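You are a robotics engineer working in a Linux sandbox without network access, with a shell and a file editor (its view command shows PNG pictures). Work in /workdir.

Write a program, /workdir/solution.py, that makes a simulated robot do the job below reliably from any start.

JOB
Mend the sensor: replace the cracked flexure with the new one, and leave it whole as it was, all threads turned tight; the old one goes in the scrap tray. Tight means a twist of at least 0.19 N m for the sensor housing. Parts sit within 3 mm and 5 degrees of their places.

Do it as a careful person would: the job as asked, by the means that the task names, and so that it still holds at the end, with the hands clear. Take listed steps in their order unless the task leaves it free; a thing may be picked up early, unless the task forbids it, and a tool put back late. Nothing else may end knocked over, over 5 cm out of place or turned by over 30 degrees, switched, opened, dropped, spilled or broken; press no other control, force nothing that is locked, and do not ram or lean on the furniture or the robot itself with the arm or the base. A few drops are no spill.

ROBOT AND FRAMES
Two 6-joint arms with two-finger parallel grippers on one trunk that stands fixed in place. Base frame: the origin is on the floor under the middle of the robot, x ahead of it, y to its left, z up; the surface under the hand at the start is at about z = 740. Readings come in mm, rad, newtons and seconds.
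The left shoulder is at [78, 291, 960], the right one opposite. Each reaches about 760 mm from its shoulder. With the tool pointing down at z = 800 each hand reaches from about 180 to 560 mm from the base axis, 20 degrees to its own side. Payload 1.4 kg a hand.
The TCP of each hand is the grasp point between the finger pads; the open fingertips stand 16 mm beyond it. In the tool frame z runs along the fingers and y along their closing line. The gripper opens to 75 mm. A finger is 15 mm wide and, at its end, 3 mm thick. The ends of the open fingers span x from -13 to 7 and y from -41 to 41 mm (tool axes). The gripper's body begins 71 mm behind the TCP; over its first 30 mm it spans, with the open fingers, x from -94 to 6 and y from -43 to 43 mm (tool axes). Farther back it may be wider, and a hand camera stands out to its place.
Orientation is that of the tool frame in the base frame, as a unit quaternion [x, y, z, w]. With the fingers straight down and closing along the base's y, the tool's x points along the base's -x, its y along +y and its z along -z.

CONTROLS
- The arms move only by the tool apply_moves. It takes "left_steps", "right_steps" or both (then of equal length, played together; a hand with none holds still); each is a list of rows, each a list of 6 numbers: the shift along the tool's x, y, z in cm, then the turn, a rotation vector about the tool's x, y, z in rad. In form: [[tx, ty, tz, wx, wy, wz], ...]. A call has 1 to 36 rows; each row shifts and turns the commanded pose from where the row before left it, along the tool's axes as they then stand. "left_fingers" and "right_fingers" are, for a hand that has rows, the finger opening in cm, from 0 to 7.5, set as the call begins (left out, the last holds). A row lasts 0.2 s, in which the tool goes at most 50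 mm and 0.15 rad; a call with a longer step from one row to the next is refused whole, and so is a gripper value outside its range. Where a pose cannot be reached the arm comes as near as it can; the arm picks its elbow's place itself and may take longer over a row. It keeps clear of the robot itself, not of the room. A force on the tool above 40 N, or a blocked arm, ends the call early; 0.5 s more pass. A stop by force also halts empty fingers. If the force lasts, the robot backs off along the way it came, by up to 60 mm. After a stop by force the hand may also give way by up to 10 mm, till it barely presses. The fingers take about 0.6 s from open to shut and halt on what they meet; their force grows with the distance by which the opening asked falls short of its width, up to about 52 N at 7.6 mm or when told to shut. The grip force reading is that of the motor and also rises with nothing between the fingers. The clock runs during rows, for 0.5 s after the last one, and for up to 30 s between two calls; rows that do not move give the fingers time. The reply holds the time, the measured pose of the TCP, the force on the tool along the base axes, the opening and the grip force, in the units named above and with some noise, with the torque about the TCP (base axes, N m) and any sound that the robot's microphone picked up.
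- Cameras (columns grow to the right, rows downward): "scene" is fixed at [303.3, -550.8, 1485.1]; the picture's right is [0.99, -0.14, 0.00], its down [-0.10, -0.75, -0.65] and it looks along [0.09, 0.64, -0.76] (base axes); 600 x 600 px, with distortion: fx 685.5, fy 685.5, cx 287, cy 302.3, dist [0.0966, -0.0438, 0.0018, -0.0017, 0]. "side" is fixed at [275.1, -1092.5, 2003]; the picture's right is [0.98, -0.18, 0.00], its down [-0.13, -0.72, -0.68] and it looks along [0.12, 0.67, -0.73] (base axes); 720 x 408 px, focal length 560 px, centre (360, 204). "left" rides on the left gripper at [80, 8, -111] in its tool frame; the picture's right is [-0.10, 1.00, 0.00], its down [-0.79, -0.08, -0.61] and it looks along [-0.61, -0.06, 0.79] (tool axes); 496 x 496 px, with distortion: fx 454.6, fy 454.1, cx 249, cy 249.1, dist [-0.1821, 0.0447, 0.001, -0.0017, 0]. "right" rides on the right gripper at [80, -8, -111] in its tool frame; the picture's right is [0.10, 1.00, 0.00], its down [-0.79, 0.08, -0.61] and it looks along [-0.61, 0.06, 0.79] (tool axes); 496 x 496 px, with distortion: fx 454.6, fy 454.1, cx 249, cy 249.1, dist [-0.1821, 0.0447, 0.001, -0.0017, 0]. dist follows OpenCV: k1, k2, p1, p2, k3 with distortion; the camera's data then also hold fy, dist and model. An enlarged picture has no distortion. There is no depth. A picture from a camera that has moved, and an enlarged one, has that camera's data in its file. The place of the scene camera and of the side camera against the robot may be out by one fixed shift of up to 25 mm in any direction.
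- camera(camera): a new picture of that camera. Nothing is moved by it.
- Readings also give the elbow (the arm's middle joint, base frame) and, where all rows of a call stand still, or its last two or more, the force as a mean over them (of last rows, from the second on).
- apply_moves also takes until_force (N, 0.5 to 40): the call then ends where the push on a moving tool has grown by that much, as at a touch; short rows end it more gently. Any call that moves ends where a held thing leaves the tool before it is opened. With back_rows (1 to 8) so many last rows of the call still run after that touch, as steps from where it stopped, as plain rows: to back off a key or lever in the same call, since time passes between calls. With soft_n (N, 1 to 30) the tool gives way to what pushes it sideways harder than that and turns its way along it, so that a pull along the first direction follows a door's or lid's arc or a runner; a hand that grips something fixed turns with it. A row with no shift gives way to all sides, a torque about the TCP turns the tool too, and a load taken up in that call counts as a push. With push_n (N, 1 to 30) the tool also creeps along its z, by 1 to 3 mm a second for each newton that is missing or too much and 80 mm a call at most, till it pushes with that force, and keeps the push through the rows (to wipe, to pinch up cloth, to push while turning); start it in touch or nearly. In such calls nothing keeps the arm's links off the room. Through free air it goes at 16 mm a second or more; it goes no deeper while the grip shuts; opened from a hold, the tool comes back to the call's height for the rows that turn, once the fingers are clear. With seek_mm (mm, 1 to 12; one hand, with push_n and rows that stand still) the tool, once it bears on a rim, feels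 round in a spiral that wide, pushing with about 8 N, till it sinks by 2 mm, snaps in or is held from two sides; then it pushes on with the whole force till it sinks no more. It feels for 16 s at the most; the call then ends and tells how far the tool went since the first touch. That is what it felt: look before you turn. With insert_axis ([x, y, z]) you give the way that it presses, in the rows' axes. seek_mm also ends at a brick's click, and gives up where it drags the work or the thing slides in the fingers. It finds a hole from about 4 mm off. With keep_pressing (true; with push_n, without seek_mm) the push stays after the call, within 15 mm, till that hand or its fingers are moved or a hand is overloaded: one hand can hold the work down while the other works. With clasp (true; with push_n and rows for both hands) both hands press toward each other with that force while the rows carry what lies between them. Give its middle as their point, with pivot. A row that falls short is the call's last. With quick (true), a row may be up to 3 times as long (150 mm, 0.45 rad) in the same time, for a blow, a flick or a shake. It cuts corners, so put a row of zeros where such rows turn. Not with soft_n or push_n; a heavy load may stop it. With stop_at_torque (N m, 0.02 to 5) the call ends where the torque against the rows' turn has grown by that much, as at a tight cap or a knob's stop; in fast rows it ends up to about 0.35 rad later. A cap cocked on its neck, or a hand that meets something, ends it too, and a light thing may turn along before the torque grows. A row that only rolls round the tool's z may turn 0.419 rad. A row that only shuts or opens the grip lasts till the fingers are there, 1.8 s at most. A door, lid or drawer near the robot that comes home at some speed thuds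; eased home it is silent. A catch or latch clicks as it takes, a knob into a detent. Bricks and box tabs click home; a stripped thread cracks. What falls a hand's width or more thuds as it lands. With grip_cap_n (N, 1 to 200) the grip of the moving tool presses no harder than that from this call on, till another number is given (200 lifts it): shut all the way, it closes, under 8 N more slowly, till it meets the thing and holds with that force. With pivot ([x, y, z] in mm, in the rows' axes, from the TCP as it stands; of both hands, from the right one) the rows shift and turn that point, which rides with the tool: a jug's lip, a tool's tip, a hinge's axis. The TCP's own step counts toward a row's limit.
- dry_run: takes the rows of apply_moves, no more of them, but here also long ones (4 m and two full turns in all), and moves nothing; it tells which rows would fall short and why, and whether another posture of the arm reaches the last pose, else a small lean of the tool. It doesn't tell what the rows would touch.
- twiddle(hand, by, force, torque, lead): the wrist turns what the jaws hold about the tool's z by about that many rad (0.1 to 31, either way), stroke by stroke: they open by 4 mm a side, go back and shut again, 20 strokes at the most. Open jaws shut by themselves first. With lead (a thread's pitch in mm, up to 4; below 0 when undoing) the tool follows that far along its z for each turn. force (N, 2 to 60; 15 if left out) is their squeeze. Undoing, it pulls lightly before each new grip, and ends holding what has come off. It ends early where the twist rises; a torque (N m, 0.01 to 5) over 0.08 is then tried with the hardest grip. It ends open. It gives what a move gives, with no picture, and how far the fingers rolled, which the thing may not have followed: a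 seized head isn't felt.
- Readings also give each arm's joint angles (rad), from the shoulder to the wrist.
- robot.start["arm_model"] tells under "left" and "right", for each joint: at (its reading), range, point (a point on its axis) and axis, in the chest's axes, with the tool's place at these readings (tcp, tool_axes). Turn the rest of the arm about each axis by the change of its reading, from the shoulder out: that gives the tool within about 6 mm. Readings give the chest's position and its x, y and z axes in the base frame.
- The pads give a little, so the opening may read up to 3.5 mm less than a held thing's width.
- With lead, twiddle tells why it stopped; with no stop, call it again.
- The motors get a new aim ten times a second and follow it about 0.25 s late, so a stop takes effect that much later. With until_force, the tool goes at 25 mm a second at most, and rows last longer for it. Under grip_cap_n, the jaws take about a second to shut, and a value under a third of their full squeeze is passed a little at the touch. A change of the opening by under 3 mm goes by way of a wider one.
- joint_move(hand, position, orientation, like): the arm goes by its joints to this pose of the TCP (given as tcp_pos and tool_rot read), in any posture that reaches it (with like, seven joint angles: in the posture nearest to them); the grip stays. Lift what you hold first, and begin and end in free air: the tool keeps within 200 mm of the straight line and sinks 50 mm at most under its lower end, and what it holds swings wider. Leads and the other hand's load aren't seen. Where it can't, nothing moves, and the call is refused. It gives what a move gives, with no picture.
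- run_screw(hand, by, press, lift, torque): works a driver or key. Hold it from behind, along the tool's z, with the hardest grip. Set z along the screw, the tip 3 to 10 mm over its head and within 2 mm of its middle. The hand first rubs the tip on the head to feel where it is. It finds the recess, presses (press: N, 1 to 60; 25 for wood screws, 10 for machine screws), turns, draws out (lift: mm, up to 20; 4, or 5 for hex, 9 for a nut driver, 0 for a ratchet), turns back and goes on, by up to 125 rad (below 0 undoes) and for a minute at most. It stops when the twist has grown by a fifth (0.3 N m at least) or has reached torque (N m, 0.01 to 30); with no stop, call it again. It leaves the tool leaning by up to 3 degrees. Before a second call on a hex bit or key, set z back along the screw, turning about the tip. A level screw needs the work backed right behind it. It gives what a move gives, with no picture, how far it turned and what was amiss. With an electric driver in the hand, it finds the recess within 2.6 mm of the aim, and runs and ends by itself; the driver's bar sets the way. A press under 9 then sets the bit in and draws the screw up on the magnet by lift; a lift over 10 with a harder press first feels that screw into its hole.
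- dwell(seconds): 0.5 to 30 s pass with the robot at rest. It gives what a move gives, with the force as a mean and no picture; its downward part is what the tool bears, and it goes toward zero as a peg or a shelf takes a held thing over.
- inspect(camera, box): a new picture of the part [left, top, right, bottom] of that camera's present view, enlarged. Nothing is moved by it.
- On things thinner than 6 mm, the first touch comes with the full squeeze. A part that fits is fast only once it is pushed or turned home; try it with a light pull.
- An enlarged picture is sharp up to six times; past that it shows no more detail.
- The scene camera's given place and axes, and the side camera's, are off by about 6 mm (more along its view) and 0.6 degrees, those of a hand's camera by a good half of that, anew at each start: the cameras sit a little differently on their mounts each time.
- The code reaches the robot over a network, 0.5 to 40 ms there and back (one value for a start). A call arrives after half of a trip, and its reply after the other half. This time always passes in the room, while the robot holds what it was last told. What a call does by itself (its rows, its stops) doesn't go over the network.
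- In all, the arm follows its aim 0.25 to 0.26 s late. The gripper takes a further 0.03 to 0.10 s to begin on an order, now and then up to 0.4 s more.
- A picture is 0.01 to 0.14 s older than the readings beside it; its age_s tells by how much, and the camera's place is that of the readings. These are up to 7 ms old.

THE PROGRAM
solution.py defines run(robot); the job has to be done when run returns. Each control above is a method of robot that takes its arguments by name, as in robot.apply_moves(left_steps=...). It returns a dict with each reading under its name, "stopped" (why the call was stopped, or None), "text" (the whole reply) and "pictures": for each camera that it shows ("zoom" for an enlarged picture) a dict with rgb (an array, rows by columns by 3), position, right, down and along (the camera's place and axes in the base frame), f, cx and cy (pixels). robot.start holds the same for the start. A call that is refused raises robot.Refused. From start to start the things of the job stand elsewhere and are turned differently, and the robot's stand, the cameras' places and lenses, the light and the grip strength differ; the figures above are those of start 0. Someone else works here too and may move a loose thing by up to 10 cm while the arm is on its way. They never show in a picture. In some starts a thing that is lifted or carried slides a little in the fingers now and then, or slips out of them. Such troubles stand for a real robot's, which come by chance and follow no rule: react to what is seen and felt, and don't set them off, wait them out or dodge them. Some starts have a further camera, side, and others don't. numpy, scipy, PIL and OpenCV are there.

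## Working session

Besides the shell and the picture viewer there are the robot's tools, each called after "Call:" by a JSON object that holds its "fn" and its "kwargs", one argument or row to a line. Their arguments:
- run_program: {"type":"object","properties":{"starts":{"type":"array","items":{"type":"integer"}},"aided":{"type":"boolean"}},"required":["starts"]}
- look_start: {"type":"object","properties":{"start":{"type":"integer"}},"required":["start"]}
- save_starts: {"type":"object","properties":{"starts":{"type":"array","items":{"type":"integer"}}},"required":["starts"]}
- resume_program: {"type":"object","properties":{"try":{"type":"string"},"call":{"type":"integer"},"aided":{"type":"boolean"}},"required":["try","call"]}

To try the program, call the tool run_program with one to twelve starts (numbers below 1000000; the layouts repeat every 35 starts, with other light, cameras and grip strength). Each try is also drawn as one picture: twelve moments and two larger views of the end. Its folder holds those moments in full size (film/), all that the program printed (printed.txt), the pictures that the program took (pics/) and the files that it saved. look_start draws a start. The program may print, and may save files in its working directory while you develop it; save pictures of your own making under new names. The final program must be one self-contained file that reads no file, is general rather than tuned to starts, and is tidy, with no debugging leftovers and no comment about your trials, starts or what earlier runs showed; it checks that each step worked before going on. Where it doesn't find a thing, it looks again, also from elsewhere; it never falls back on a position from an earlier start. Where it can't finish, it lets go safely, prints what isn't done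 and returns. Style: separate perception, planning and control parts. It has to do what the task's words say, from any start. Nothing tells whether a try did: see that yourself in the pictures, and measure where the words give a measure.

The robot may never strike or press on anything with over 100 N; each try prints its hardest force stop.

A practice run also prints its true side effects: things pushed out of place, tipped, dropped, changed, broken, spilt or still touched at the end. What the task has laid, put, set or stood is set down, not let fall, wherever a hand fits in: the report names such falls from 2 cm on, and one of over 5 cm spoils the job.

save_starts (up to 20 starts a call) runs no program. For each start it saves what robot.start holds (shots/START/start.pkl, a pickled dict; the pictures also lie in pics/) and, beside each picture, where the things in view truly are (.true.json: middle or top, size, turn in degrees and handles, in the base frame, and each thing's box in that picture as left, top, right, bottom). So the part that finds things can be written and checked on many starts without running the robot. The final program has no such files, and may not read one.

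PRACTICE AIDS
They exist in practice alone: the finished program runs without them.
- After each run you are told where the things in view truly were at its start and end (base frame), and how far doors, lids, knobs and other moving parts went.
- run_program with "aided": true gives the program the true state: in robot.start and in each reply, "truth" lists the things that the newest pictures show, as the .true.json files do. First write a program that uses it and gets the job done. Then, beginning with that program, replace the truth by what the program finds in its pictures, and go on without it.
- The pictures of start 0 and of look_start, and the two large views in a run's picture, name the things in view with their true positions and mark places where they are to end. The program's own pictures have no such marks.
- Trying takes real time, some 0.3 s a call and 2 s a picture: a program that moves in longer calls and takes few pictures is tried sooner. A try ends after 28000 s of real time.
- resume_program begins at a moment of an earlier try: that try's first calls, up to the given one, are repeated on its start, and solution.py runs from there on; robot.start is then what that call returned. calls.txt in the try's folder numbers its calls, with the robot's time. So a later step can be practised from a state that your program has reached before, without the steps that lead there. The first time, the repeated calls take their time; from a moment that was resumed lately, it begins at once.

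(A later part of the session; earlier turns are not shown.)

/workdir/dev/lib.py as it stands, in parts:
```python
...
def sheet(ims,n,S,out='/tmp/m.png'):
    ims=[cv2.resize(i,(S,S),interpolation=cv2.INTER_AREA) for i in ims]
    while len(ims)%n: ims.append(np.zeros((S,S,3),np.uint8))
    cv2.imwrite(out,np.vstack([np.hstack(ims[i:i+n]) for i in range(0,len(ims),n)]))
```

```bash
cd /workdir && cat src/z_debug.py && cat old/c_control_old.py && cat dev/lib.py dev/t1.py
```

```text
import pickle, os
np.set_printoptions(precision=2, suppress=True, linewidth=200)
LOG = []; CALLS = [0]; PICS = [0]; CLOCK = [0]
def note(*a):
    LOG.append(' '.join(f'{x:.2f}' if isinstance(x, (float, np.floating)) else str(x) for x in a))
    with open('log.txt', 'a') as f: f.write(f'[{CALLS[0]} {CLOCK[0]:.0f}s] ' + LOG[-1] + '\n')
def trace(h, control, arguments):
    extra = [l for l in h.text.split('\n') if not l.startswith(('time_s', 'left_', 'right_', 'chest', 'left joints', 'right joints', 'truth'))]
    o = {k: (len(v) if k.endswith('steps') else v) for k, v in arguments.items()}
    with open('trace.txt', 'a') as f:
        f.write(f"[{CALLS[0]} {CLOCK[0]:.0f}s] {h.side[0]} {control if control != 'apply_moves' else ''} {' '.join(f'{k}={v}' for k, v in o.items())} p={h.pose[:3,3].round(1)} lag={offset(h.wanted,h.reading)[:3].round(1) if hasattr(h,chr(119)+chr(97)+chr(110)+chr(116)+chr(101)+chr(100)) else 0} yaw={np.degrees(yaw_of(h.pose)):.0f} F={h.force} T={h.torque} gap={h.gap} sq={h.squeeze} {h.stopped or ''} {' | '.join(extra)}\n")
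class Counted:
    def __init__(s, robot): s._r = robot; s.start = robot.start; s.Refused = robot.Refused; s.truth = {}
    def __getattr__(s, n):
        def f(**k):
            r = getattr(s._r, n)(**k); CALLS[0] += 1; CLOCK[0] = r.get('time_s', CLOCK[0])
            for t in r.get('truth', []):
                if 'centre' in t: s.truth[t['name']] = t
            return r
        return f
def show(view, tag, *fits):
    PICS[0] += 1; os.makedirs('dbg', exist_ok=True)
    im = cv2.resize((255 * (view.rgb[:, :, ::-1] / 255.) ** 0.7).astype(np.uint8), None, fx=1.5, fy=1.5, interpolation=cv2.INTER_CUBIC)
    for f in fits:
        if f is None or not hasattr(f, 'points'): continue
        for (u, v), g in zip(view.project(apply(f.T, f.points)), f.good):
            cv2.circle(im, (int(((u + .5) * 1.5 - .5) * 16), int(((v + .5) * 1.5 - .5) * 16)), 13, (0, 255, 0) if g else (0, 0, 255), -1, cv2.LINE_AA, 4)
    cv2.imwrite(f'dbg/{CALLS[0]:04d}_{tag}.jpg', im, [1, 88])
def keep(view, tag, **more):
    os.makedirs('views', exist_ok=True); d = dict(view.__dict__); d.pop('image')
    pickle.dump((d, more), open(f'views/{CALLS[0]:04d}_{tag}.pkl', 'wb'))
def kept(path):
    d, more = pickle.load(open(path, 'rb')); v = View.__new__(View); v.__dict__.update(d)
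    v.image = cv2.GaussianBlur(np.sqrt(v.rgb.astype(np.float32) / 255), (0, 0), 0.7); return v, more
class _P(pickle.Pickler):
    def persistent_id(s, o):
        if isinstance(o, Counted): return 'robot'
        if isinstance(o, type) and globals().get(o.__name__) is o and o.__module__ == Counted.__module__: return o.__name__
def checkpoint(state, tag):
    with open(f'state_{tag}.pkl', 'wb') as f: _P(f).dump((CALLS[0], state))
    note('CHECKPOINT', tag, CALLS[0])
def restore(robot, path):
    class U(pickle.Unpickler):
        def persistent_load(s, k): return robot if k == 'robot' else globals()[k]
    CALLS[0], state = U(open(path, 'rb')).load(); return state


# ========================================================================= control

class Hand:
    """One arm. Poses are the true ones: the motors' readings, corrected by what the camera has shown."""

    BIAS = np.array([0.03] * 6 + [1.0] * 3 + [0.004] * 3 + [15.0] * 3 + [0.02, 0.02, 0.04])
    PLAY = np.array([0.8] * 3 + [0.004] * 3)

    def __init__(self, robot, side):
        self.robot, self.side, self.chain = robot, side, Chain(robot.start, side)
        self.bias, self.doubt = np.zeros(18), np.diag(self.BIAS ** 2)
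        self.take(robot.start)
        self.aim = self.reading
        self.mount = inv(self.reading) @ View(robot.start["pictures"][side]).given

    def take(self, reply):
        def value(name):
            return np.array(reply[f"{self.side}_{name}"], float)
        self.reading = pose(value("tcp_pos"), Rotation.from_quat(value("tool_rot")).as_matrix())
        self.joints, self.force, self.torque = value("joint angles")[self.chain.used], value("force"), value("torque")
        self.gap, self.stopped, self.text = float(value("finger_gap")), reply.get("stopped"), reply.get("text", "")
        self.squeeze = float(value("grasp_force"))

    def terms(self, joints):
        """How offsets of the joints, of the tool and of the arm's foot displace the tool."""
        R, p, J = (a[0] for a in self.chain.forward(joints[None]))
        foot = np.eye(6)
        foot[:3, 3:] = np.cross(np.eye(3), p - [400, 0, 800]).T
        return np.c_[J, np.kron(np.eye(2), R), foot]

    @property
    def pose(self):
        return displaced(self.reading, self.terms(self.joints) @ self.bias)

    def as_read(self, T):
        """The reading at which the tool is truly at T."""
        return displaced(T, -self.terms(self.chain.inverse(T)[0][0]) @ self.bias)

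    def pose_doubt(self):
        A = self.terms(self.joints)
        return A @ self.doubt @ A.T + np.diag(self.PLAY ** 2)

    def learn(self, T, noise):
        """Take in that the tool is now truly at T, give or take the covariance noise."""
        A = self.terms(self.joints)
        gain = self.doubt @ A.T @ np.linalg.inv(self.pose_doubt() + noise)
        self.bias = self.bias + gain @ offset(self.pose, T)
        self.doubt = self.doubt - gain @ A @ self.doubt

    def look(self):
        view = View(self.robot.camera(camera=self.side)["pictures"][self.side])
        view.place = self.pose @ self.mount
        block_gripper(view, self.mount, self.gap)
        return view

    def call(self, control, **arguments):
        self.take(getattr(self.robot, control)(**arguments))
        trace(self, control, arguments)  #D

    def play(self, aims, gap=None, **options):
        """Send the aims (poses as read), one row each."""
        rows, last = [], self.aim
        for aim in aims:
            step = inv(last) @ aim
            rows.append([float(v) for v in np.r_[step[:3, 3] / 10, rotvec(step[:3, :3])]])
            last = aim
        self.wanted = last  #D
        if gap is not None:
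            options[f"{self.side}_fingers"] = float(np.clip(gap, 0, 75)) / 10
        for first in range(0, len(rows), 36):
            self.call("apply_moves", **{f"{self.side}_steps": rows[first:first + 36]}, **options)
            if self.stopped:
                self.aim = self.reading
                return
        self.aim = last

    def line(self, aim, pace=30.0, rest=0, start=None):
        """Aims along the straight way to aim, pace mm a row."""
        start = self.aim if start is None else start
        way = offset(start, aim)
        count = int(max(1, np.ceil(norm(way[:3]) / pace), np.ceil(norm(way[3:]) / 0.12)))
        return [displaced(start, way * k / count) for k in range(1, count + 1)] + [aim] * rest

    def go(self, T, pace=30.0, rest=0, **options):
        self.play(self.line(self.as_read(T), pace, rest), **options)

    def nudge(self, d, pace=10.0, rest=0, **options):
        self.play(self.line(displaced(self.aim, np.r_[d, np.zeros(6 - len(d))]), pace, rest), **options)

    def grip(self, gap, rows=1, **options):
        self.play([self.aim] * rows, gap, **options)
import glob,sys,time,json
for _f in sorted(glob.glob('/workdir/src/*.py')): exec(compile(open(_f).read(),_f,'exec'))
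def draw(view,fits,k=1.5):
    im=cv2.resize((255*(view.rgb[:,:,::-1]/255.)**0.7).astype(np.uint8),None,fx=k,fy=k,interpolation=cv2.INTER_CUBIC)
    for f in fits:
        if f is None or not hasattr(f,'points'): continue
        for (u,v),g in zip(view.project(apply(f.T,f.points)),f.good):
            cv2.circle(im,(int(((u+.5)*k-.5)*16),int(((v+.5)*k-.5)*16)),13,(0,255,0) if g else (0,0,255),-1,cv2.LINE_AA,4)
    return im
def sheet(ims,n,S,out='/tmp/m.png'):
    ims=[cv2.resize(i,(S,S),interpolation=cv2.INTER_AREA) for i in ims]
    while len(ims)%n: ims.append(np.zeros((S,S,3),np.uint8))
    cv2.imwrite(out,np.vstack([np.hstack(ims[i:i+n]) for i in range(0,len(ims),n)]))
exec(open('/workdir/dev/lib.py').read())
ims=[]; yaws=np.arange(0,np.pi,np.pi/24)
for s in range(20):
    st=pickle.load(open(f'shots/{s}/start.pkl','rb'))
    for h in ('left','right'):
        tr={t['name']:t for t in json.load(open(f'shots/{s}/pics/000_{h}.true.json'))['things'] if 'centre' in t}
        v=View(st['pictures'][h]); tool=pose(st[h+'_tcp_pos'],Rotation.from_quat(st[h+'_tool_rot']).as_matrix()); block_gripper(v,tool,75)
        t0=time.time(); f=find_base(v,AS_FOUND,yaws); t1=time.time(); out=[s,h[0]]
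        S=np.array(tr['sensor housing']['centre']) if 'sensor housing' in tr else None
        if f: out+=['base %.2f %d'%(f.share,f.count), None if S is None else (f.T[:3,3]-[*S[:2],740]).round(), '%.1fs'%(t1-t0)]
        if f and f.share>.7 and S is not None:
            B=upright([*S[:2],740],np.round(yaw_of(f.T)/np.pi)*np.pi); v.place=B@inv(f.T)@v.place; f.T=B
        g=find_pile(v,Pile([NEW],None),np.array([*tool[:2,3]+[80,0],740]),220,0.08); t2=time.time()
        t=tr.get('new flexure')
        out+=['flex',('%.2f %d'%(g.share,g.count)) if g else None, ((apply(g.T,[0,0,6])-t['centre']).round(), round(np.degrees(wrap(yaw_of(g.T)-np.radians(t['yaw']+90),np.pi))),round(np.degrees(lean_of(g.T))),t['tilt']) if g and t else ('visible' if t else ''),'%.1fs'%(t2-t1)]
        for name,col,size,z in (('scrap tray','red',(55,55),752),('green spares board','green',(85,45),746)):
            T,val=match_patch(v,col,size,z,tool[:3,3]+[100,0,0],230); t=tr.get(name)
            if val>.35 or t: out+=[col,'%.2f'%val,(T[:2,3]-t['centre'][:2]).round() if t else '']
            if col=='green' and val>.45:
                k=best_of([x for x in (find_socket(v,apply(T,[e*45,0,6]),16) for e in (-1,1)) if x]); out+=['socket',k and '%.2f %d'%(k.share,k.count)]
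            else: k=None
        print(*out,'%.1fs'%(time.time()-t2)); ims.append(draw(v,[f,g,k]))
sheet(ims[:20],5,400); sheet(ims[20:],5,400,'/tmp/m2.png')
```

```bash
cd /workdir && cat dev/ex.py dev/e4.py dev/e9.py dev/e10.py dev/e11.py dev/e12.py; ls runs/015_start0 runs/015_start0/views runs/012_start0/views runs/011_start0/views; head -c 5000 runs/015_start0/trace.txt
```

```text
D=np.array([1,1,1,57.3,57.3,57.3])
def sight(h,B,closed,tag,hide=None):
    v=h.look(); g=inv(v.place)@B; K=np.kron(np.eye(2),B[:3,:3])
    f=best_fit(v,plate_model(closed),g,K.T@h.pose_doubt()@K*4,apply(inv(B),h.pose[:3,3]))
    T=B@inv(f.T)@inv(h.mount); note(tag,'plate',f.share,f.count,offset(h.pose,T)*D,np.sqrt(np.diag(f.cov))*D); show(v,tag,f); v.place=B@inv(f.T); keep(v,tag,mount=h.mount,gap=h.gap,B=B)
    if f.share>.7: h.learn(T,K@f.cov@K.T*9)
    return T
def zoom(h,P,half,tag):
    v=View(h.robot.camera(camera=h.side)['pictures'][h.side]) if not hasattr(h,'lens') else h.lens; h.lens=v
    u=v.pixels(apply(inv(h.pose@h.mount),P)); u=np.clip(u,half,496-half)
    z=View(h.robot.inspect(camera=h.side,box=[int(u[0]-half),int(u[1]-half),int(u[0]+half),int(u[1]+half)])['pictures']['zoom']); z.place=h.pose@h.mount; show(z,tag); keep(z,tag,mount=h.mount)
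def szoom(robot,P,half,tag,cam='scene'):
    v=View(pickle.load(open(f'/workdir/shots/{START}/start.pkl','rb'))['pictures'][cam]); u=v.project(np.array(P,float))
    z=View(robot.inspect(camera=cam,box=[int(u[0]-half),int(u[1]-half),int(u[0]+half),int(u[1]+half)])['pictures']['zoom']); show(z,tag); keep(z,tag)
def servo(h,B,T,closed,n=2):
    for i in range(n):
        d=offset(sight(h,B,closed,'servo'),T); note('servo',d*D); h.nudge(d,rest=1)
def tr(robot,*names):
    note('TRUTH',*[(n,t['centre'],t['yaw'],t['tilt']) for n,t in robot.truth.items() if any(k in n for k in names)])
def arc(h,T,S,ang,dz=0,**o):
    n=int(np.ceil(abs(ang)/0.14)); Ts=[raised(turned(T,S,ang*k/n),dz*k/n) for k in range(1,n+1)]
    h.play([h.as_read(t) for t in Ts],**o); return Ts[-1]
START=0
def sight(h,B,closed,tag,wide=False):
    v=h.look(); g=inv(v.place)@B
    fs=[Fit(v,plate_model(closed),g,(10,10,10,.05,.05,.05),(20,12,8,5,3,2,1.5) if wide else (6,4,3,2,1.5),(0,0,40),g@pose(d)) for d in ([(0,0,0),(12,0,0),(-12,0,0),(0,12,0),(0,-12,0)] if wide else [(0,0,0)])]
    f=max(fs,key=lambda f:f.count); T=B@inv(f.T)@inv(h.mount); note(tag,'plate',f.share,f.count,offset(h.pose,T)*[1,1,1,57,57,57]); show(v,tag,f); v.place=B@inv(f.T); keep(v,tag,mount=h.mount,gap=h.gap,B=B)
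    if f.share>.6: h.learn(T)
    return T
def zoom(h,P,half,tag):
    v=View(h.robot.start['pictures'][h.side]) if not hasattr(h,'lens') else h.lens; h.lens=v
    u=v.pixels(apply(inv(h.pose@h.mount),P)); u=np.clip(u,half,496-half)
    z=View(h.robot.inspect(camera=h.side,box=[int(u[0]-half),int(u[1]-half),int(u[0]+half),int(u[1]+half)])['pictures']['zoom']); z.place=h.pose@h.mount; show(z,tag); keep(z,tag,mount=h.mount)
def servo(h,B,T,closed,n=2):
    for i in range(n):
        d=offset(sight(h,B,closed,'servo'),T); note('servo',d*[1,1,1,57,57,57]); h.nudge(d,rest=1)
def run(robot):
    robot=Counted(robot); S=np.array([375,40,740.]); B=pose(S)
    L=Hand(robot,'left'); R=Hand(robot,'right')
    R.go(tool_pose([280,-280,970],0)); L.go(tool_pose([240,220,950],0))
    for h in(L,R):
        v=h.look(); v.blocked[:]=0; f=find_mount(v,h.mount,h.gap); h.mount=inv(f.T); note(h.side,f.share,h.mount[:3,3])
    L.lens=View(robot.start['pictures']['left']); R.lens=View(robot.start['pictures']['right'])
    L.go(tool_pose(S+[-40,10,190],0)); sight(L,B,True,'a',True)
    L.go(tool_pose(S+[0,0,160],-1.2)); sight(L,B,True,'b')
    L.go(tool_pose(S+[0,0,160],-0.5)); sight(L,B,True,'b')
    for d in ([3,0,0],[0,0,-4],[-1,1,0]):
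        L.nudge(np.array(d,float))
        for i in range(4): note('lag',offset(L.aim,L.reading)[:3]); L.call('dwell',seconds=0.5)
    T=tool_pose(S+[0,0,102],-0.5); L.go(raised(T,20),gap=30,rest=2); L.go(T,10); servo(L,B,T,True,1)
    zoom(L,S+[0,0,95],70,'z')
    checkpoint((L,R),'a')
    L.call('twiddle',hand='left',by=-20,force=20,lead=-1.0); L.aim=L.reading
    sight(L,B,True,'after'); zoom(L,S+[0,0,95],70,'z')
    checkpoint((L,R),'b')
def lower(h,T,z,f=5):
    h.go(at_height(T,z+12),15,rest=1); h.go(at_height(T,z-10),2,until_force=f); note('lowered',h.pose[:3,3],z)
def run(robot):
    robot=Counted(robot); S=np.array([375,40,740.]); B=pose(S)
    L,R=restore(robot,'/workdir/runs/011_start0/state_j.pkl'); L.take(robot.start); R.take(robot.start)
    R.nudge(np.array([1.2,1.,0]),rest=1); sight(R,B,False,'s'); tr(robot,'brass')
    R.play(R.line(raised(R.aim,-52),3),until_force=8); R.grip(66,rows=3); robot.camera(camera='scene'); tr(robot,'pressure','brass','gauge')
    spots=[(280,100),(215,60),(290,-70),(215,-100)]
    spots=[(285,110),(215,70),(205,-110),(278,42)]
    for (z0,z1),P in zip(((806,816),(794,806),(784,794),(772,784)),spots):
        T=tool_pose([375,40,z0+17.5],0,.35); R.go(T,10,rest=1,gap=66); servo(R,B,T,False,1)
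        R.grip(0,rows=6,grip_cap_n=20); R.go(at_height(T,816+28),4)
        zoom(R,R.pose[:3,3]-[0,0,30],130,'held'); 
        T=tool_pose([*P,850],0.6,.35); R.go(T); lower(R,T,757.5); R.grip(66,rows=3); R.go(at_height(T,790),10); zoom(R,[*P,750],110,'lying'); R.go(at_height(T,850))
        for yaw,pitch in ((0.7,0.1),(0,.35)):
            R.go(tool_pose(S+[0,0,96],yaw,pitch),rest=1); sight(R,B,False,'s'); zoom(R,S+[0,0,50],110,'z')
    tr(robot,'pressure','brass','gauge','flex')
    checkpoint((L,R),'k')
    for P,yaw in (((250,0),0.5),((260,-130),0.),((330,-130),-0.3)):
        R.go(tool_pose([*P,900],yaw,0),rest=1); v=R.look(); keep(v,'wide',mount=R.mount); show(v,'wide')
def rows_of(start,aims):
    rows=[]
    for aim in aims:
        step=inv(start)@aim; rows.append([float(v) for v in np.r_[step[:3,3]/10,rotvec(step[:3,:3])]]); start=aim
    return rows
def run(robot):
    robot=Counted(robot); S=np.array([375,40,740.]); B=pose(S)
    L,R=restore(robot,'/workdir/runs/011_start0/state_h.pkl'); L.take(robot.start); R.take(robot.start)
    R.go(raised(R.pose,50))
    for y,yaw,pitch in ((0,0,.35),(-150,0,.35),(-250,0,.35),(-330,0,.35),(0,0,0),(-150,0,0),(-100,1.57,0.2),(-200,1.57,0.2),(-100,-1.2,0.2)):
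      for z in (757,810,880):
        xs=np.arange(300,139,-10)
        r=robot.dry_run(right_steps=rows_of(R.aim,[tool_pose([300,y,900],yaw,pitch)]+[tool_pose([x,y,z],yaw,pitch) for x in xs]))
        note(y,yaw,pitch,z,[k for k in r if k!='text'] if z==757 and y==0 else '',r['text'][:260].replace('\n',' | '))
    T=tool_pose([258,-30.5,776.8],1.0,.35); R.go(at_height(T,880)); R.go(T,20,rest=1); R.grip(0,rows=6,grip_cap_n=25)
    R.go(at_height(T,872)); T=tool_pose(S+[0,0,125],1.75,.35); R.go(at_height(T,872),rest=1); sight(R,B,False,'s'); tr(robot,'housing')
    h=np.array(robot.truth['sensor housing']['centre']); R.nudge(np.r_[S[:2]-h[:2],0],rest=1); zoom(R,S+[0,0,70],130,'z')
    R.play(R.line(raised(R.aim,-75),4),until_force=8); robot.camera(camera='scene'); tr(robot,'housing')
    checkpoint((L,R),'l')
    T=tool_pose(S+[0,0,R.pose[2,3]-740-2],1.75,.35)
    for k in range(10):
        Tk=arc(R,T,S,-2.4,stop_at_torque=0.3); st=R.stopped; robot.camera(camera='scene'); tr(robot,'housing')
        if st: break
        R.grip(75,rows=2); arc(R,Tk,S,2.4); R.grip(0,rows=5)
    checkpoint((L,R),'m')
    R.call('dwell',seconds=1)
def run(robot):
    robot=Counted(robot); S=np.array([375,40,740.]); B=pose(S)
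    L,R=restore(robot,'/workdir/runs/013_start0/state_m.pkl'); L.take(robot.start); R.take(robot.start)
    def steps(n,a,every=2):
        for k in range(n):
            t=turned(R.aim,R.reading[:3,3],a); R.play([t]*3)
            if k%every==every-1: robot.camera(camera='scene')
            note('cmd',np.degrees(yaw_of(R.aim)),'read',np.degrees(yaw_of(R.reading)),'T',R.torque,'F',R.force,robot.truth.get('sensor housing',{}).get('yaw'),R.stopped or '', 'sound' in R.text and R.text[R.text.find('sound'):][:80])
    steps(12,-0.04)
    R.grip(75,rows=3); robot.camera(camera='scene'); tr(robot,'housing'); T=tool_pose(S+[0,0,60],1.5,.35); R.go(T); R.grip(0,rows=5,grip_cap_n=200); note('hard',R.squeeze)
    steps(16,-0.05)
    R.grip(75,rows=3); robot.camera(camera='scene'); tr(robot,'housing'); R.go(T); R.grip(0,rows=5)
    steps(16,0.05)
def run(robot):
    robot=Counted(robot); S=np.array([375,40,740.]); B=pose(S)
    L,R=restore(robot,'/workdir/runs/006_start0/state_a.pkl'); L.take(robot.start); R.take(robot.start)
    L.nudge(np.array([0,0,2.]),rest=1); L.grip(0,rows=6,grip_cap_n=25)
    def steps(n,dz):
        for k in range(n):
            L.nudge(np.array([0,0,dz]),rest=2)
            if k%2: robot.camera(camera='scene')
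            note('z',L.aim[2,3],L.reading[2,3],'F',L.force,robot.truth.get('stylus',{}).get('centre'),L.stopped or '',[l for l in L.text.split('\n') if 'ound' in l or 'click' in l])
    steps(8,2.5); steps(12,-2.5); steps(10,2.5)
    L.nudge(np.array([0,0,45.]),5); zoom(L,L.pose[:3,3]-[0,0,45],70,'z'); tr(robot,'stylus')
    L.go(tool_pose(S+[-60,0,175],0.,0),rest=1); szoom(robot,L.pose[:3,3]-[0,0,30],45,'sc')
    R.go(tool_pose([450,-150,900],0.3,0.7),rest=1); v=R.look(); show(v,'leaf')
    z=View(robot.inspect(camera='right',box=[130,60,380,310])['pictures']['zoom']); show(z,'leaf')
runs/011_start0/views:
0162_s.pkl
0163_z.pkl
0165_s.pkl
0166_z.pkl
0168_s.pkl
0169_z.pkl
0171_s.pkl
0172_z.pkl
0173_z.pkl
0174_z.pkl
0177_servo.pkl
0179_servo.pkl
0181_z.pkl
0184_z.pkl
0186_z.pkl
0187_sc.pkl

runs/012_start0/views:
0189_s.pkl
0194_servo.pkl
0198_held.pkl
0204_lying.pkl
0207_s.pkl
0208_z.pkl
0210_s.pkl
0211_z.pkl
0213_servo.pkl
0217_held.pkl
0223_lying.pkl
0226_s.pkl
0227_z.pkl
0229_s.pkl
0230_z.pkl
0232_servo.pkl
0236_held.pkl
0242_lying.pkl
0245_s.pkl
0246_z.pkl
0248_s.pkl
0249_z.pkl
0251_servo.pkl
0255_held.pkl
0261_lying.pkl
0264_s.pkl
0265_z.pkl
0267_s.pkl
0268_z.pkl
0270_wide.pkl
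0272_wide.pkl
0274_wide.pkl

runs/015_start0:
calls.txt
dbg
film
film.png
log.txt
pics
printed.txt
solution.py
trace.txt
views

runs/015_start0/views:
0079_z.pkl
0081_sc.pkl
[31 30s] l  left_steps=2 p=[377.6  40.6 843.2] lag=[ 1.1  0.1 -0.8] yaw=-28 F=[-4.3  3.1  0.8] T=[ 0.05 -0.04  0.05] gap=30.1 sq=0.0  
[32 32s] l  left_steps=6 grip_cap_n=25 left_fingers=0.0 p=[376.5  39.  843.4] lag=[-0.  -1.5 -0.6] yaw=-28 F=[ 3.2 -2.7  1.7] T=[ 0.03  0.02 -0.02] gap=16.6 sq=23.8  
[33 34s] l  left_steps=3 p=[376.7  39.3 844.2] lag=[ 0.2 -1.2 -2.3] yaw=-28 F=[-2.6  0.4 -2.1] T=[-0.06 -0.03  0.  ] gap=16.6 sq=24.0  
[34 35s] l  left_steps=3 p=[376.7  38.8 846.7] lag=[ 0.2 -1.7 -2.3] yaw=-28 F=[-2.   2.  -0.8] T=[-0.08 -0.01  0.  ] gap=16.6 sq=24.3  
[36 36s] l  left_steps=3 p=[376.5  39.4 848. ] lag=[-0.  -1.1 -3.5] yaw=-28 F=[-0.2 -0.2 -2.8] T=[-0.03 -0.04 -0.02] gap=16.6 sq=23.7  
[37 37s] l  left_steps=3 p=[376.3  39.1 850.3] lag=[-0.2 -1.4 -3.7] yaw=-28 F=[ 0.6 -1.  -2.8] T=[-0.04 -0.01  0.  ] gap=16.6 sq=24.2  
[39 38s] l  left_steps=3 p=[376.5  39.  852.9] lag=[-0.1 -1.5 -3.6] yaw=-28 F=[ 0.6 -0.6 -2.4] T=[-0.06  0.02 -0.01] gap=16.6 sq=24.0  
[40 39s] l  left_steps=3 p=[376.7  39.5 856. ] lag=[ 0.1 -1.  -3. ] yaw=-28 F=[-0.4 -0.3 -2.9] T=[ 0.   -0.02  0.  ] gap=16.6 sq=24.6  
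[42 40s] l  left_steps=3 p=[376.4  39.6 858.7] lag=[-0.2 -0.8 -2.8] yaw=-28 F=[ 0.9 -1.6 -1.7] T=[-0.04  0.   -0.01] gap=16.6 sq=24.1  
[43 42s] l  left_steps=3 p=[377.   39.3 862.5] lag=[ 0.3 -1.1 -1.5] yaw=-28 F=[ 5.5 -4.6  0. ] T=[0.01 0.01 0.01] gap=16.6 sq=24.0  
[45 43s] l  left_steps=3 p=[376.9  39.8 860.5] lag=[ 0.3 -0.6 -1. ] yaw=-28 F=[-0.2 -0.9 -0.4] T=[0.02 0.01 0.03] gap=16.6 sq=24.1  
[46 44s] l  left_steps=3 p=[377.1  39.7 859.4] lag=[ 0.5 -0.7  0.4] yaw=-28 F=[ 0.8 -0.5  1.2] T=[0.04 0.03 0.02] gap=16.6 sq=23.9  
[48 45s] l  left_steps=3 p=[376.7  39.9 856.4] lag=[ 0.1 -0.5 -0.1] yaw=-28 F=[ 2.5 -2.1  0. ] T=[0.03 0.   0.  ] gap=16.6 sq=24.1  
[49 46s] l  left_steps=3 p=[377.2  39.9 854.9] lag=[ 0.6 -0.5  0.9] yaw=-28 F=[-1.9 -0.1  1. ] T=[ 0.05  0.05 -0.01] gap=16.6 sq=24.1  
[51 48s] l  left_steps=3 p=[376.9  39.7 851.7] lag=[ 0.3 -0.8  0.2] yaw=-28 F=[-3.4  2.8 -0.4] T=[ 0.   -0.04 -0.03] gap=16.6 sq=24.2  
[52 49s] l  left_steps=3 p=[377.2  39.8 850.2] lag=[ 0.6 -0.7  1.2] yaw=-28 F=[-0.8  0.5  1.6] T=[0.03 0.03 0.05] gap=16.6 sq=24.4  
[54 50s] l  left_steps=3 p=[377.   39.6 847.8] lag=[ 0.5 -0.9  1.3] yaw=-28 F=[ 0.6 -0.9  0.9] T=[0.05 0.   0.01] gap=16.6 sq=24.3  
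[55 51s] l  left_steps=3 p=[377.   39.5 845.5] lag=[ 0.5 -1.   1.5] yaw=-28 F=[-0.9 -0.2  1.6] T=[ 0.07 -0.01  0.03] gap=16.6 sq=24.6  
[57 52s] l  left_steps=3 p=[377.   39.5 843. ] lag=[ 0.5 -1.   1.5] yaw=-28 F=[-1.5  0.9  2.1] T=[0.02 0.   0.02] gap=16.6 sq=24.2  
[58 54s] l  left_steps=3 p=[376.7  39.3 842.6] lag=[ 0.2 -1.2  3.6] yaw=-28 F=[ 5.  -4.9  8.2] T=[ 0.12 -0.01  0.  ] gap=16.6 sq=23.6  
[60 55s] l  left_steps=3 p=[376.3  38.7 841.9] lag=[-0.1 -1.8  5.4] yaw=-28 F=[ 5.3 -3.9 12.5] T=[0.13 0.   0.  ] gap=16.6 sq=24.1  
[61 56s] l  left_steps=3 p=[376.5  39.1 841.4] lag=[-0.  -1.4  7.4] yaw=-28 F=[ 0.8 -0.5 13.2] T=[ 0.16 -0.07 -0.01] gap=16.6 sq=24.1  
[63 57s] l  left_steps=3 p=[376.6  39.1 841.7] lag=[ 0.1 -1.4  5.2] yaw=-28 F=[-0.9  0.5 11. ] T=[ 0.09 -0.07 -0.01] gap=16.6 sq=24.0  
[64 58s] l  left_steps=3 p=[376.6  39.1 842.2] lag=[ 0.1 -1.4  3.2] yaw=-28 F=[-4.6  3.2  6.6] T=[ 0.02 -0.08  0.02] gap=16.6 sq=24.2  
[66 59s] l  left_steps=3 p=[376.7  39.5 842.5] lag=[ 0.2 -1.   1. ] yaw=-28 F=[-6.1  4.7  1.7] T=[ 0.   -0.06  0.  ] gap=16.6 sq=24.1  
[67 60s] l  left_steps=3 p=[377.1  39.1 843.5] lag=[ 0.6 -1.4 -0.5] yaw=-28 F=[-5.7  5.4  0.4] T=[-0.01  0.01  0.02] gap=16.6 sq=24.4  
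[69 62s] l  left_steps=3 p=[376.6  38.7 845.3] lag=[ 0.1 -1.8 -1.2] yaw=-28 F=[ 2.  -2.1 -0.4] T=[-0.03  0.01 -0.03] gap=16.6 sq=23.3  
[70 63s] l  left_steps=3 p=[376.7  39.4 846.4] lag=[ 0.2 -1.1 -2.6] yaw=-28 F=[-1.7  1.  -2. ] T=[-0.04 -0.07  0.05] gap=16.6 sq=24.7  
[72 64s] l  left_steps=3 p=[376.6  39.3 848.8] lag=[ 0.1 -1.2 -2.7] yaw=-28 F=[-1.4  0.8 -2.9] T=[-0.11  0.    0.03] gap=16.6 sq=24.0  
[73 65s] l  left_steps=3 p=[376.7  39.2 851.1] lag=[ 0.1 -1.3 -2.9] yaw=-28 F=[ 0.4 -0.1 -2.9] T=[-0.05 -0.01 -0.04] gap=16.6 sq=24.4  
[75 66s] l  left_steps=3 p=[376.7  39.4 853.6] lag=[ 0.1 -1.1 -2.9] yaw=-28 F=[ 0.  -0.5 -3. ] T=[-0.03  0.    0.04] gap=16.6 sq=23.5  
[76 68s] l  left_steps=3 p=[376.8  39.5 855.3] lag=[ 0.2 -0.9 -3.7] yaw=-28 F=[ 1.5 -0.9 -2.5] T=[-0.06  0.01  0.01] gap=16.6 sq=24.6  
[78 70s] l  left_steps=9 p=[376.6  39.3 901.1] lag=[-0.4 -0.9 -2.9] yaw=-28 F=[ 0.8  0.  -2.7] T=[-0.07  0.02  0.05] gap=16.6 sq=24.4  
[80 72s] l  left_steps=6 p=[313.3  40.9 912.9] lag=[-1.6  0.8 -2.1] yaw=-0 F=[ 4.1 -3.2  0.5] T=[ 0.    0.01 -0.01] gap=16.6 sq=24.0  
[82 74s] r  right_steps=9 p=[ 450.3 -149.1  900.8] lag=[0.3 0.9 0.8] yaw=17 F=[ 0.1 -0.4  1.7] T=[0.03 0.12 0.01] gap=74.9 sq=0.2  
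```

View /workdir/start0/pics/000_scene.png

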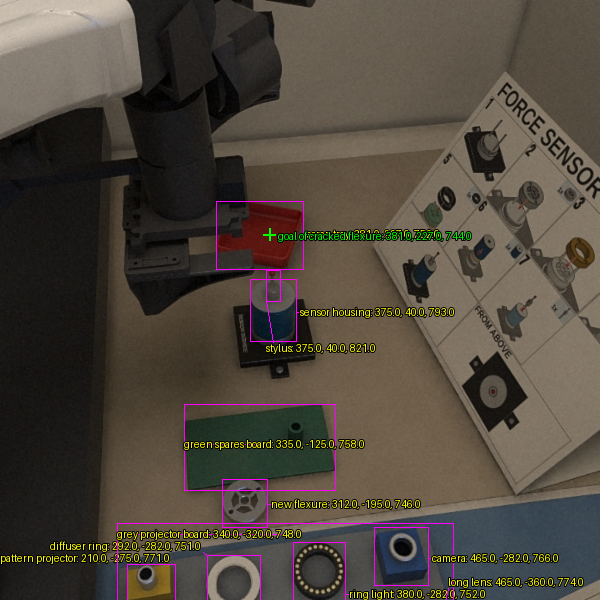

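View /tmp/m.png

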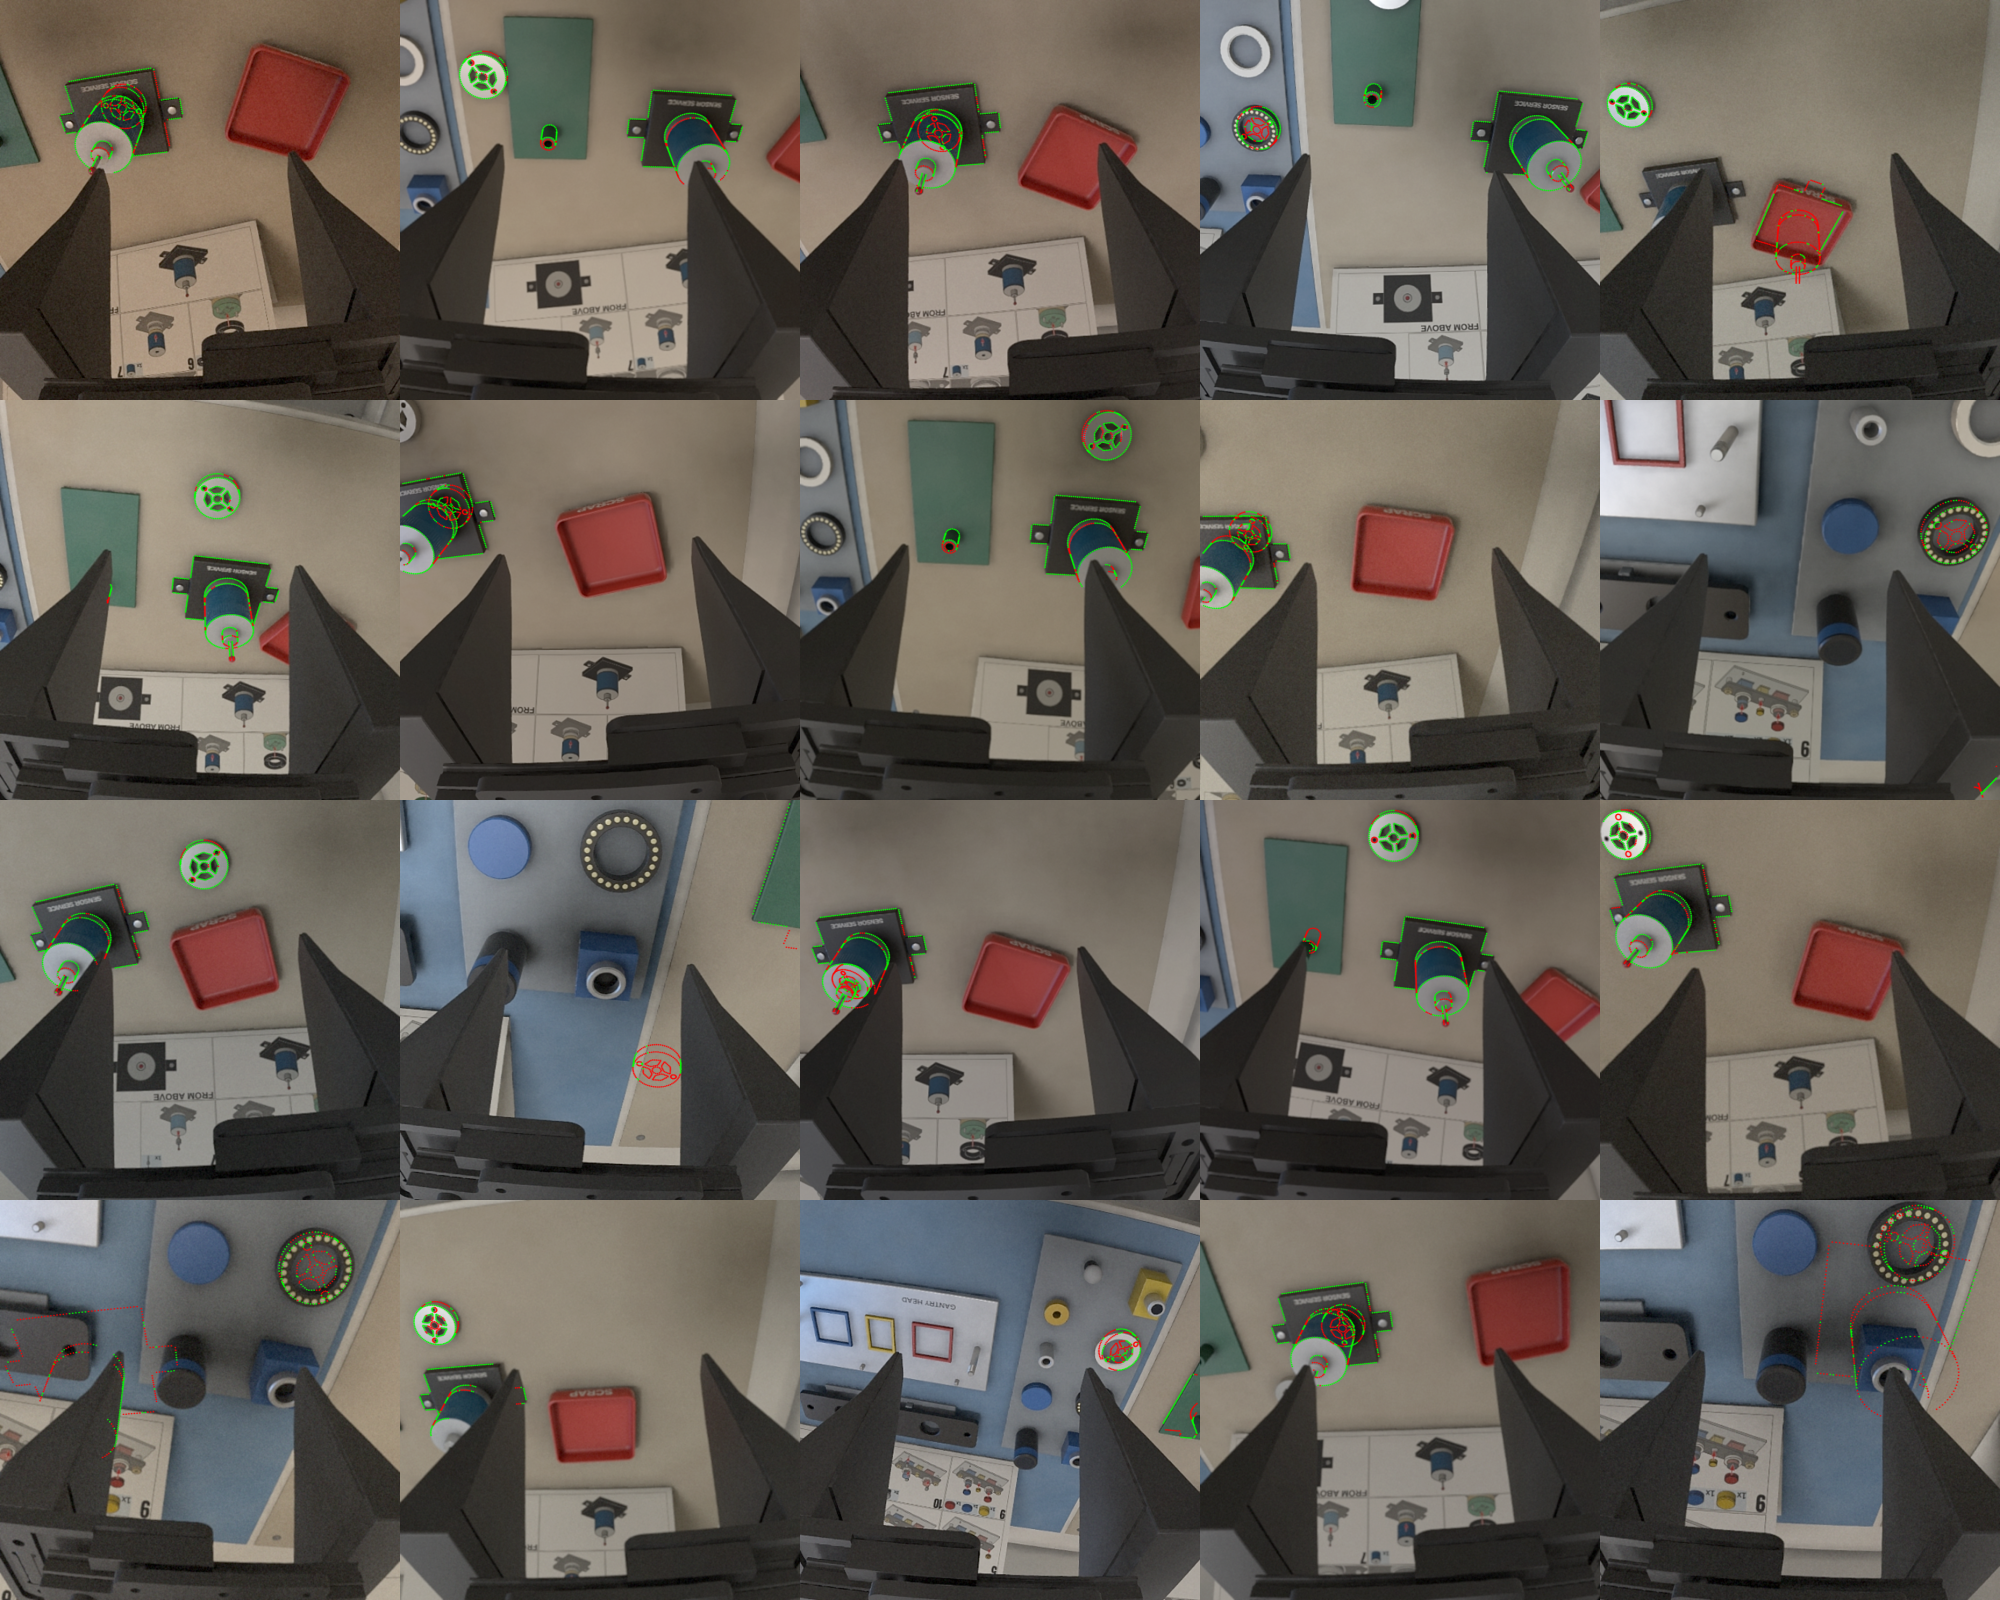

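```bash
cd /workdir && cat dev/mont.py; ls runs/012_start0/dbg runs/011_start0/dbg runs/013_start0/dbg; cat > /tmp/s.py <<'E'
exec(open('/workdir/dev/lib.py').read())
fs=sorted(glob.glob('runs/012_start0/dbg/*'))[:20]
ims=[cv2.imread(f) for f in fs]
for i,f in zip(ims,fs): cv2.putText(i,f.split('/')[-1],(10,30),0,1,(0,255,255),2)
sheet(ims,5,400)
E
python /tmp/s.py
```

```text
import sys,cv2,numpy as np
out=sys.argv[1]; n=int(sys.argv[2]); S=int(sys.argv[3]); fs=sys.argv[4:]
ims=[]
for f in fs:
    im=cv2.imread(f); h,w=im.shape[:2]; k=S/max(h,w); im=cv2.resize(im,(int(w*k),int(h*k)),interpolation=cv2.INTER_AREA if k<1 else cv2.INTER_CUBIC)
    c=np.zeros((S,S,3),np.uint8); c[:im.shape[0],:im.shape[1]]=im
    c=(255*(c/255.)**(1 if f.endswith("jpg") else 0.7)).astype(np.uint8)
    cv2.putText(c,f.split('/')[-1][:-4],(5,18),0,0.55,(0,255,255),1); ims.append(c)
while len(ims)%n: ims.append(np.zeros((S,S,3),np.uint8))
cv2.imwrite(out,np.vstack([np.hstack(ims[i:i+n]) for i in range(0,len(ims),n)]))
runs/011_start0/dbg:
0162_s.jpg
0163_z.jpg
0165_s.jpg
0166_z.jpg
0168_s.jpg
0169_z.jpg
0171_s.jpg
0172_z.jpg
0173_z.jpg
0174_z.jpg
0177_servo.jpg
0179_servo.jpg
0181_z.jpg
0184_z.jpg
0186_z.jpg
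0187_sc.jpg

runs/012_start0/dbg:
0189_s.jpg
0194_servo.jpg
0198_held.jpg
0204_lying.jpg
0207_s.jpg
0208_z.jpg
0210_s.jpg
0211_z.jpg
0213_servo.jpg
0217_held.jpg
0223_lying.jpg
0226_s.jpg
0227_z.jpg
0229_s.jpg
0230_z.jpg
0232_servo.jpg
0236_held.jpg
0242_lying.jpg
0245_s.jpg
0246_z.jpg
0248_s.jpg
0249_z.jpg
0251_servo.jpg
0255_held.jpg
0261_lying.jpg
0264_s.jpg
0265_z.jpg
0267_s.jpg
0268_z.jpg
0270_wide.jpg
0272_wide.jpg
0274_wide.jpg

runs/013_start0/dbg:
0208_s.jpg
0210_z.jpg
```

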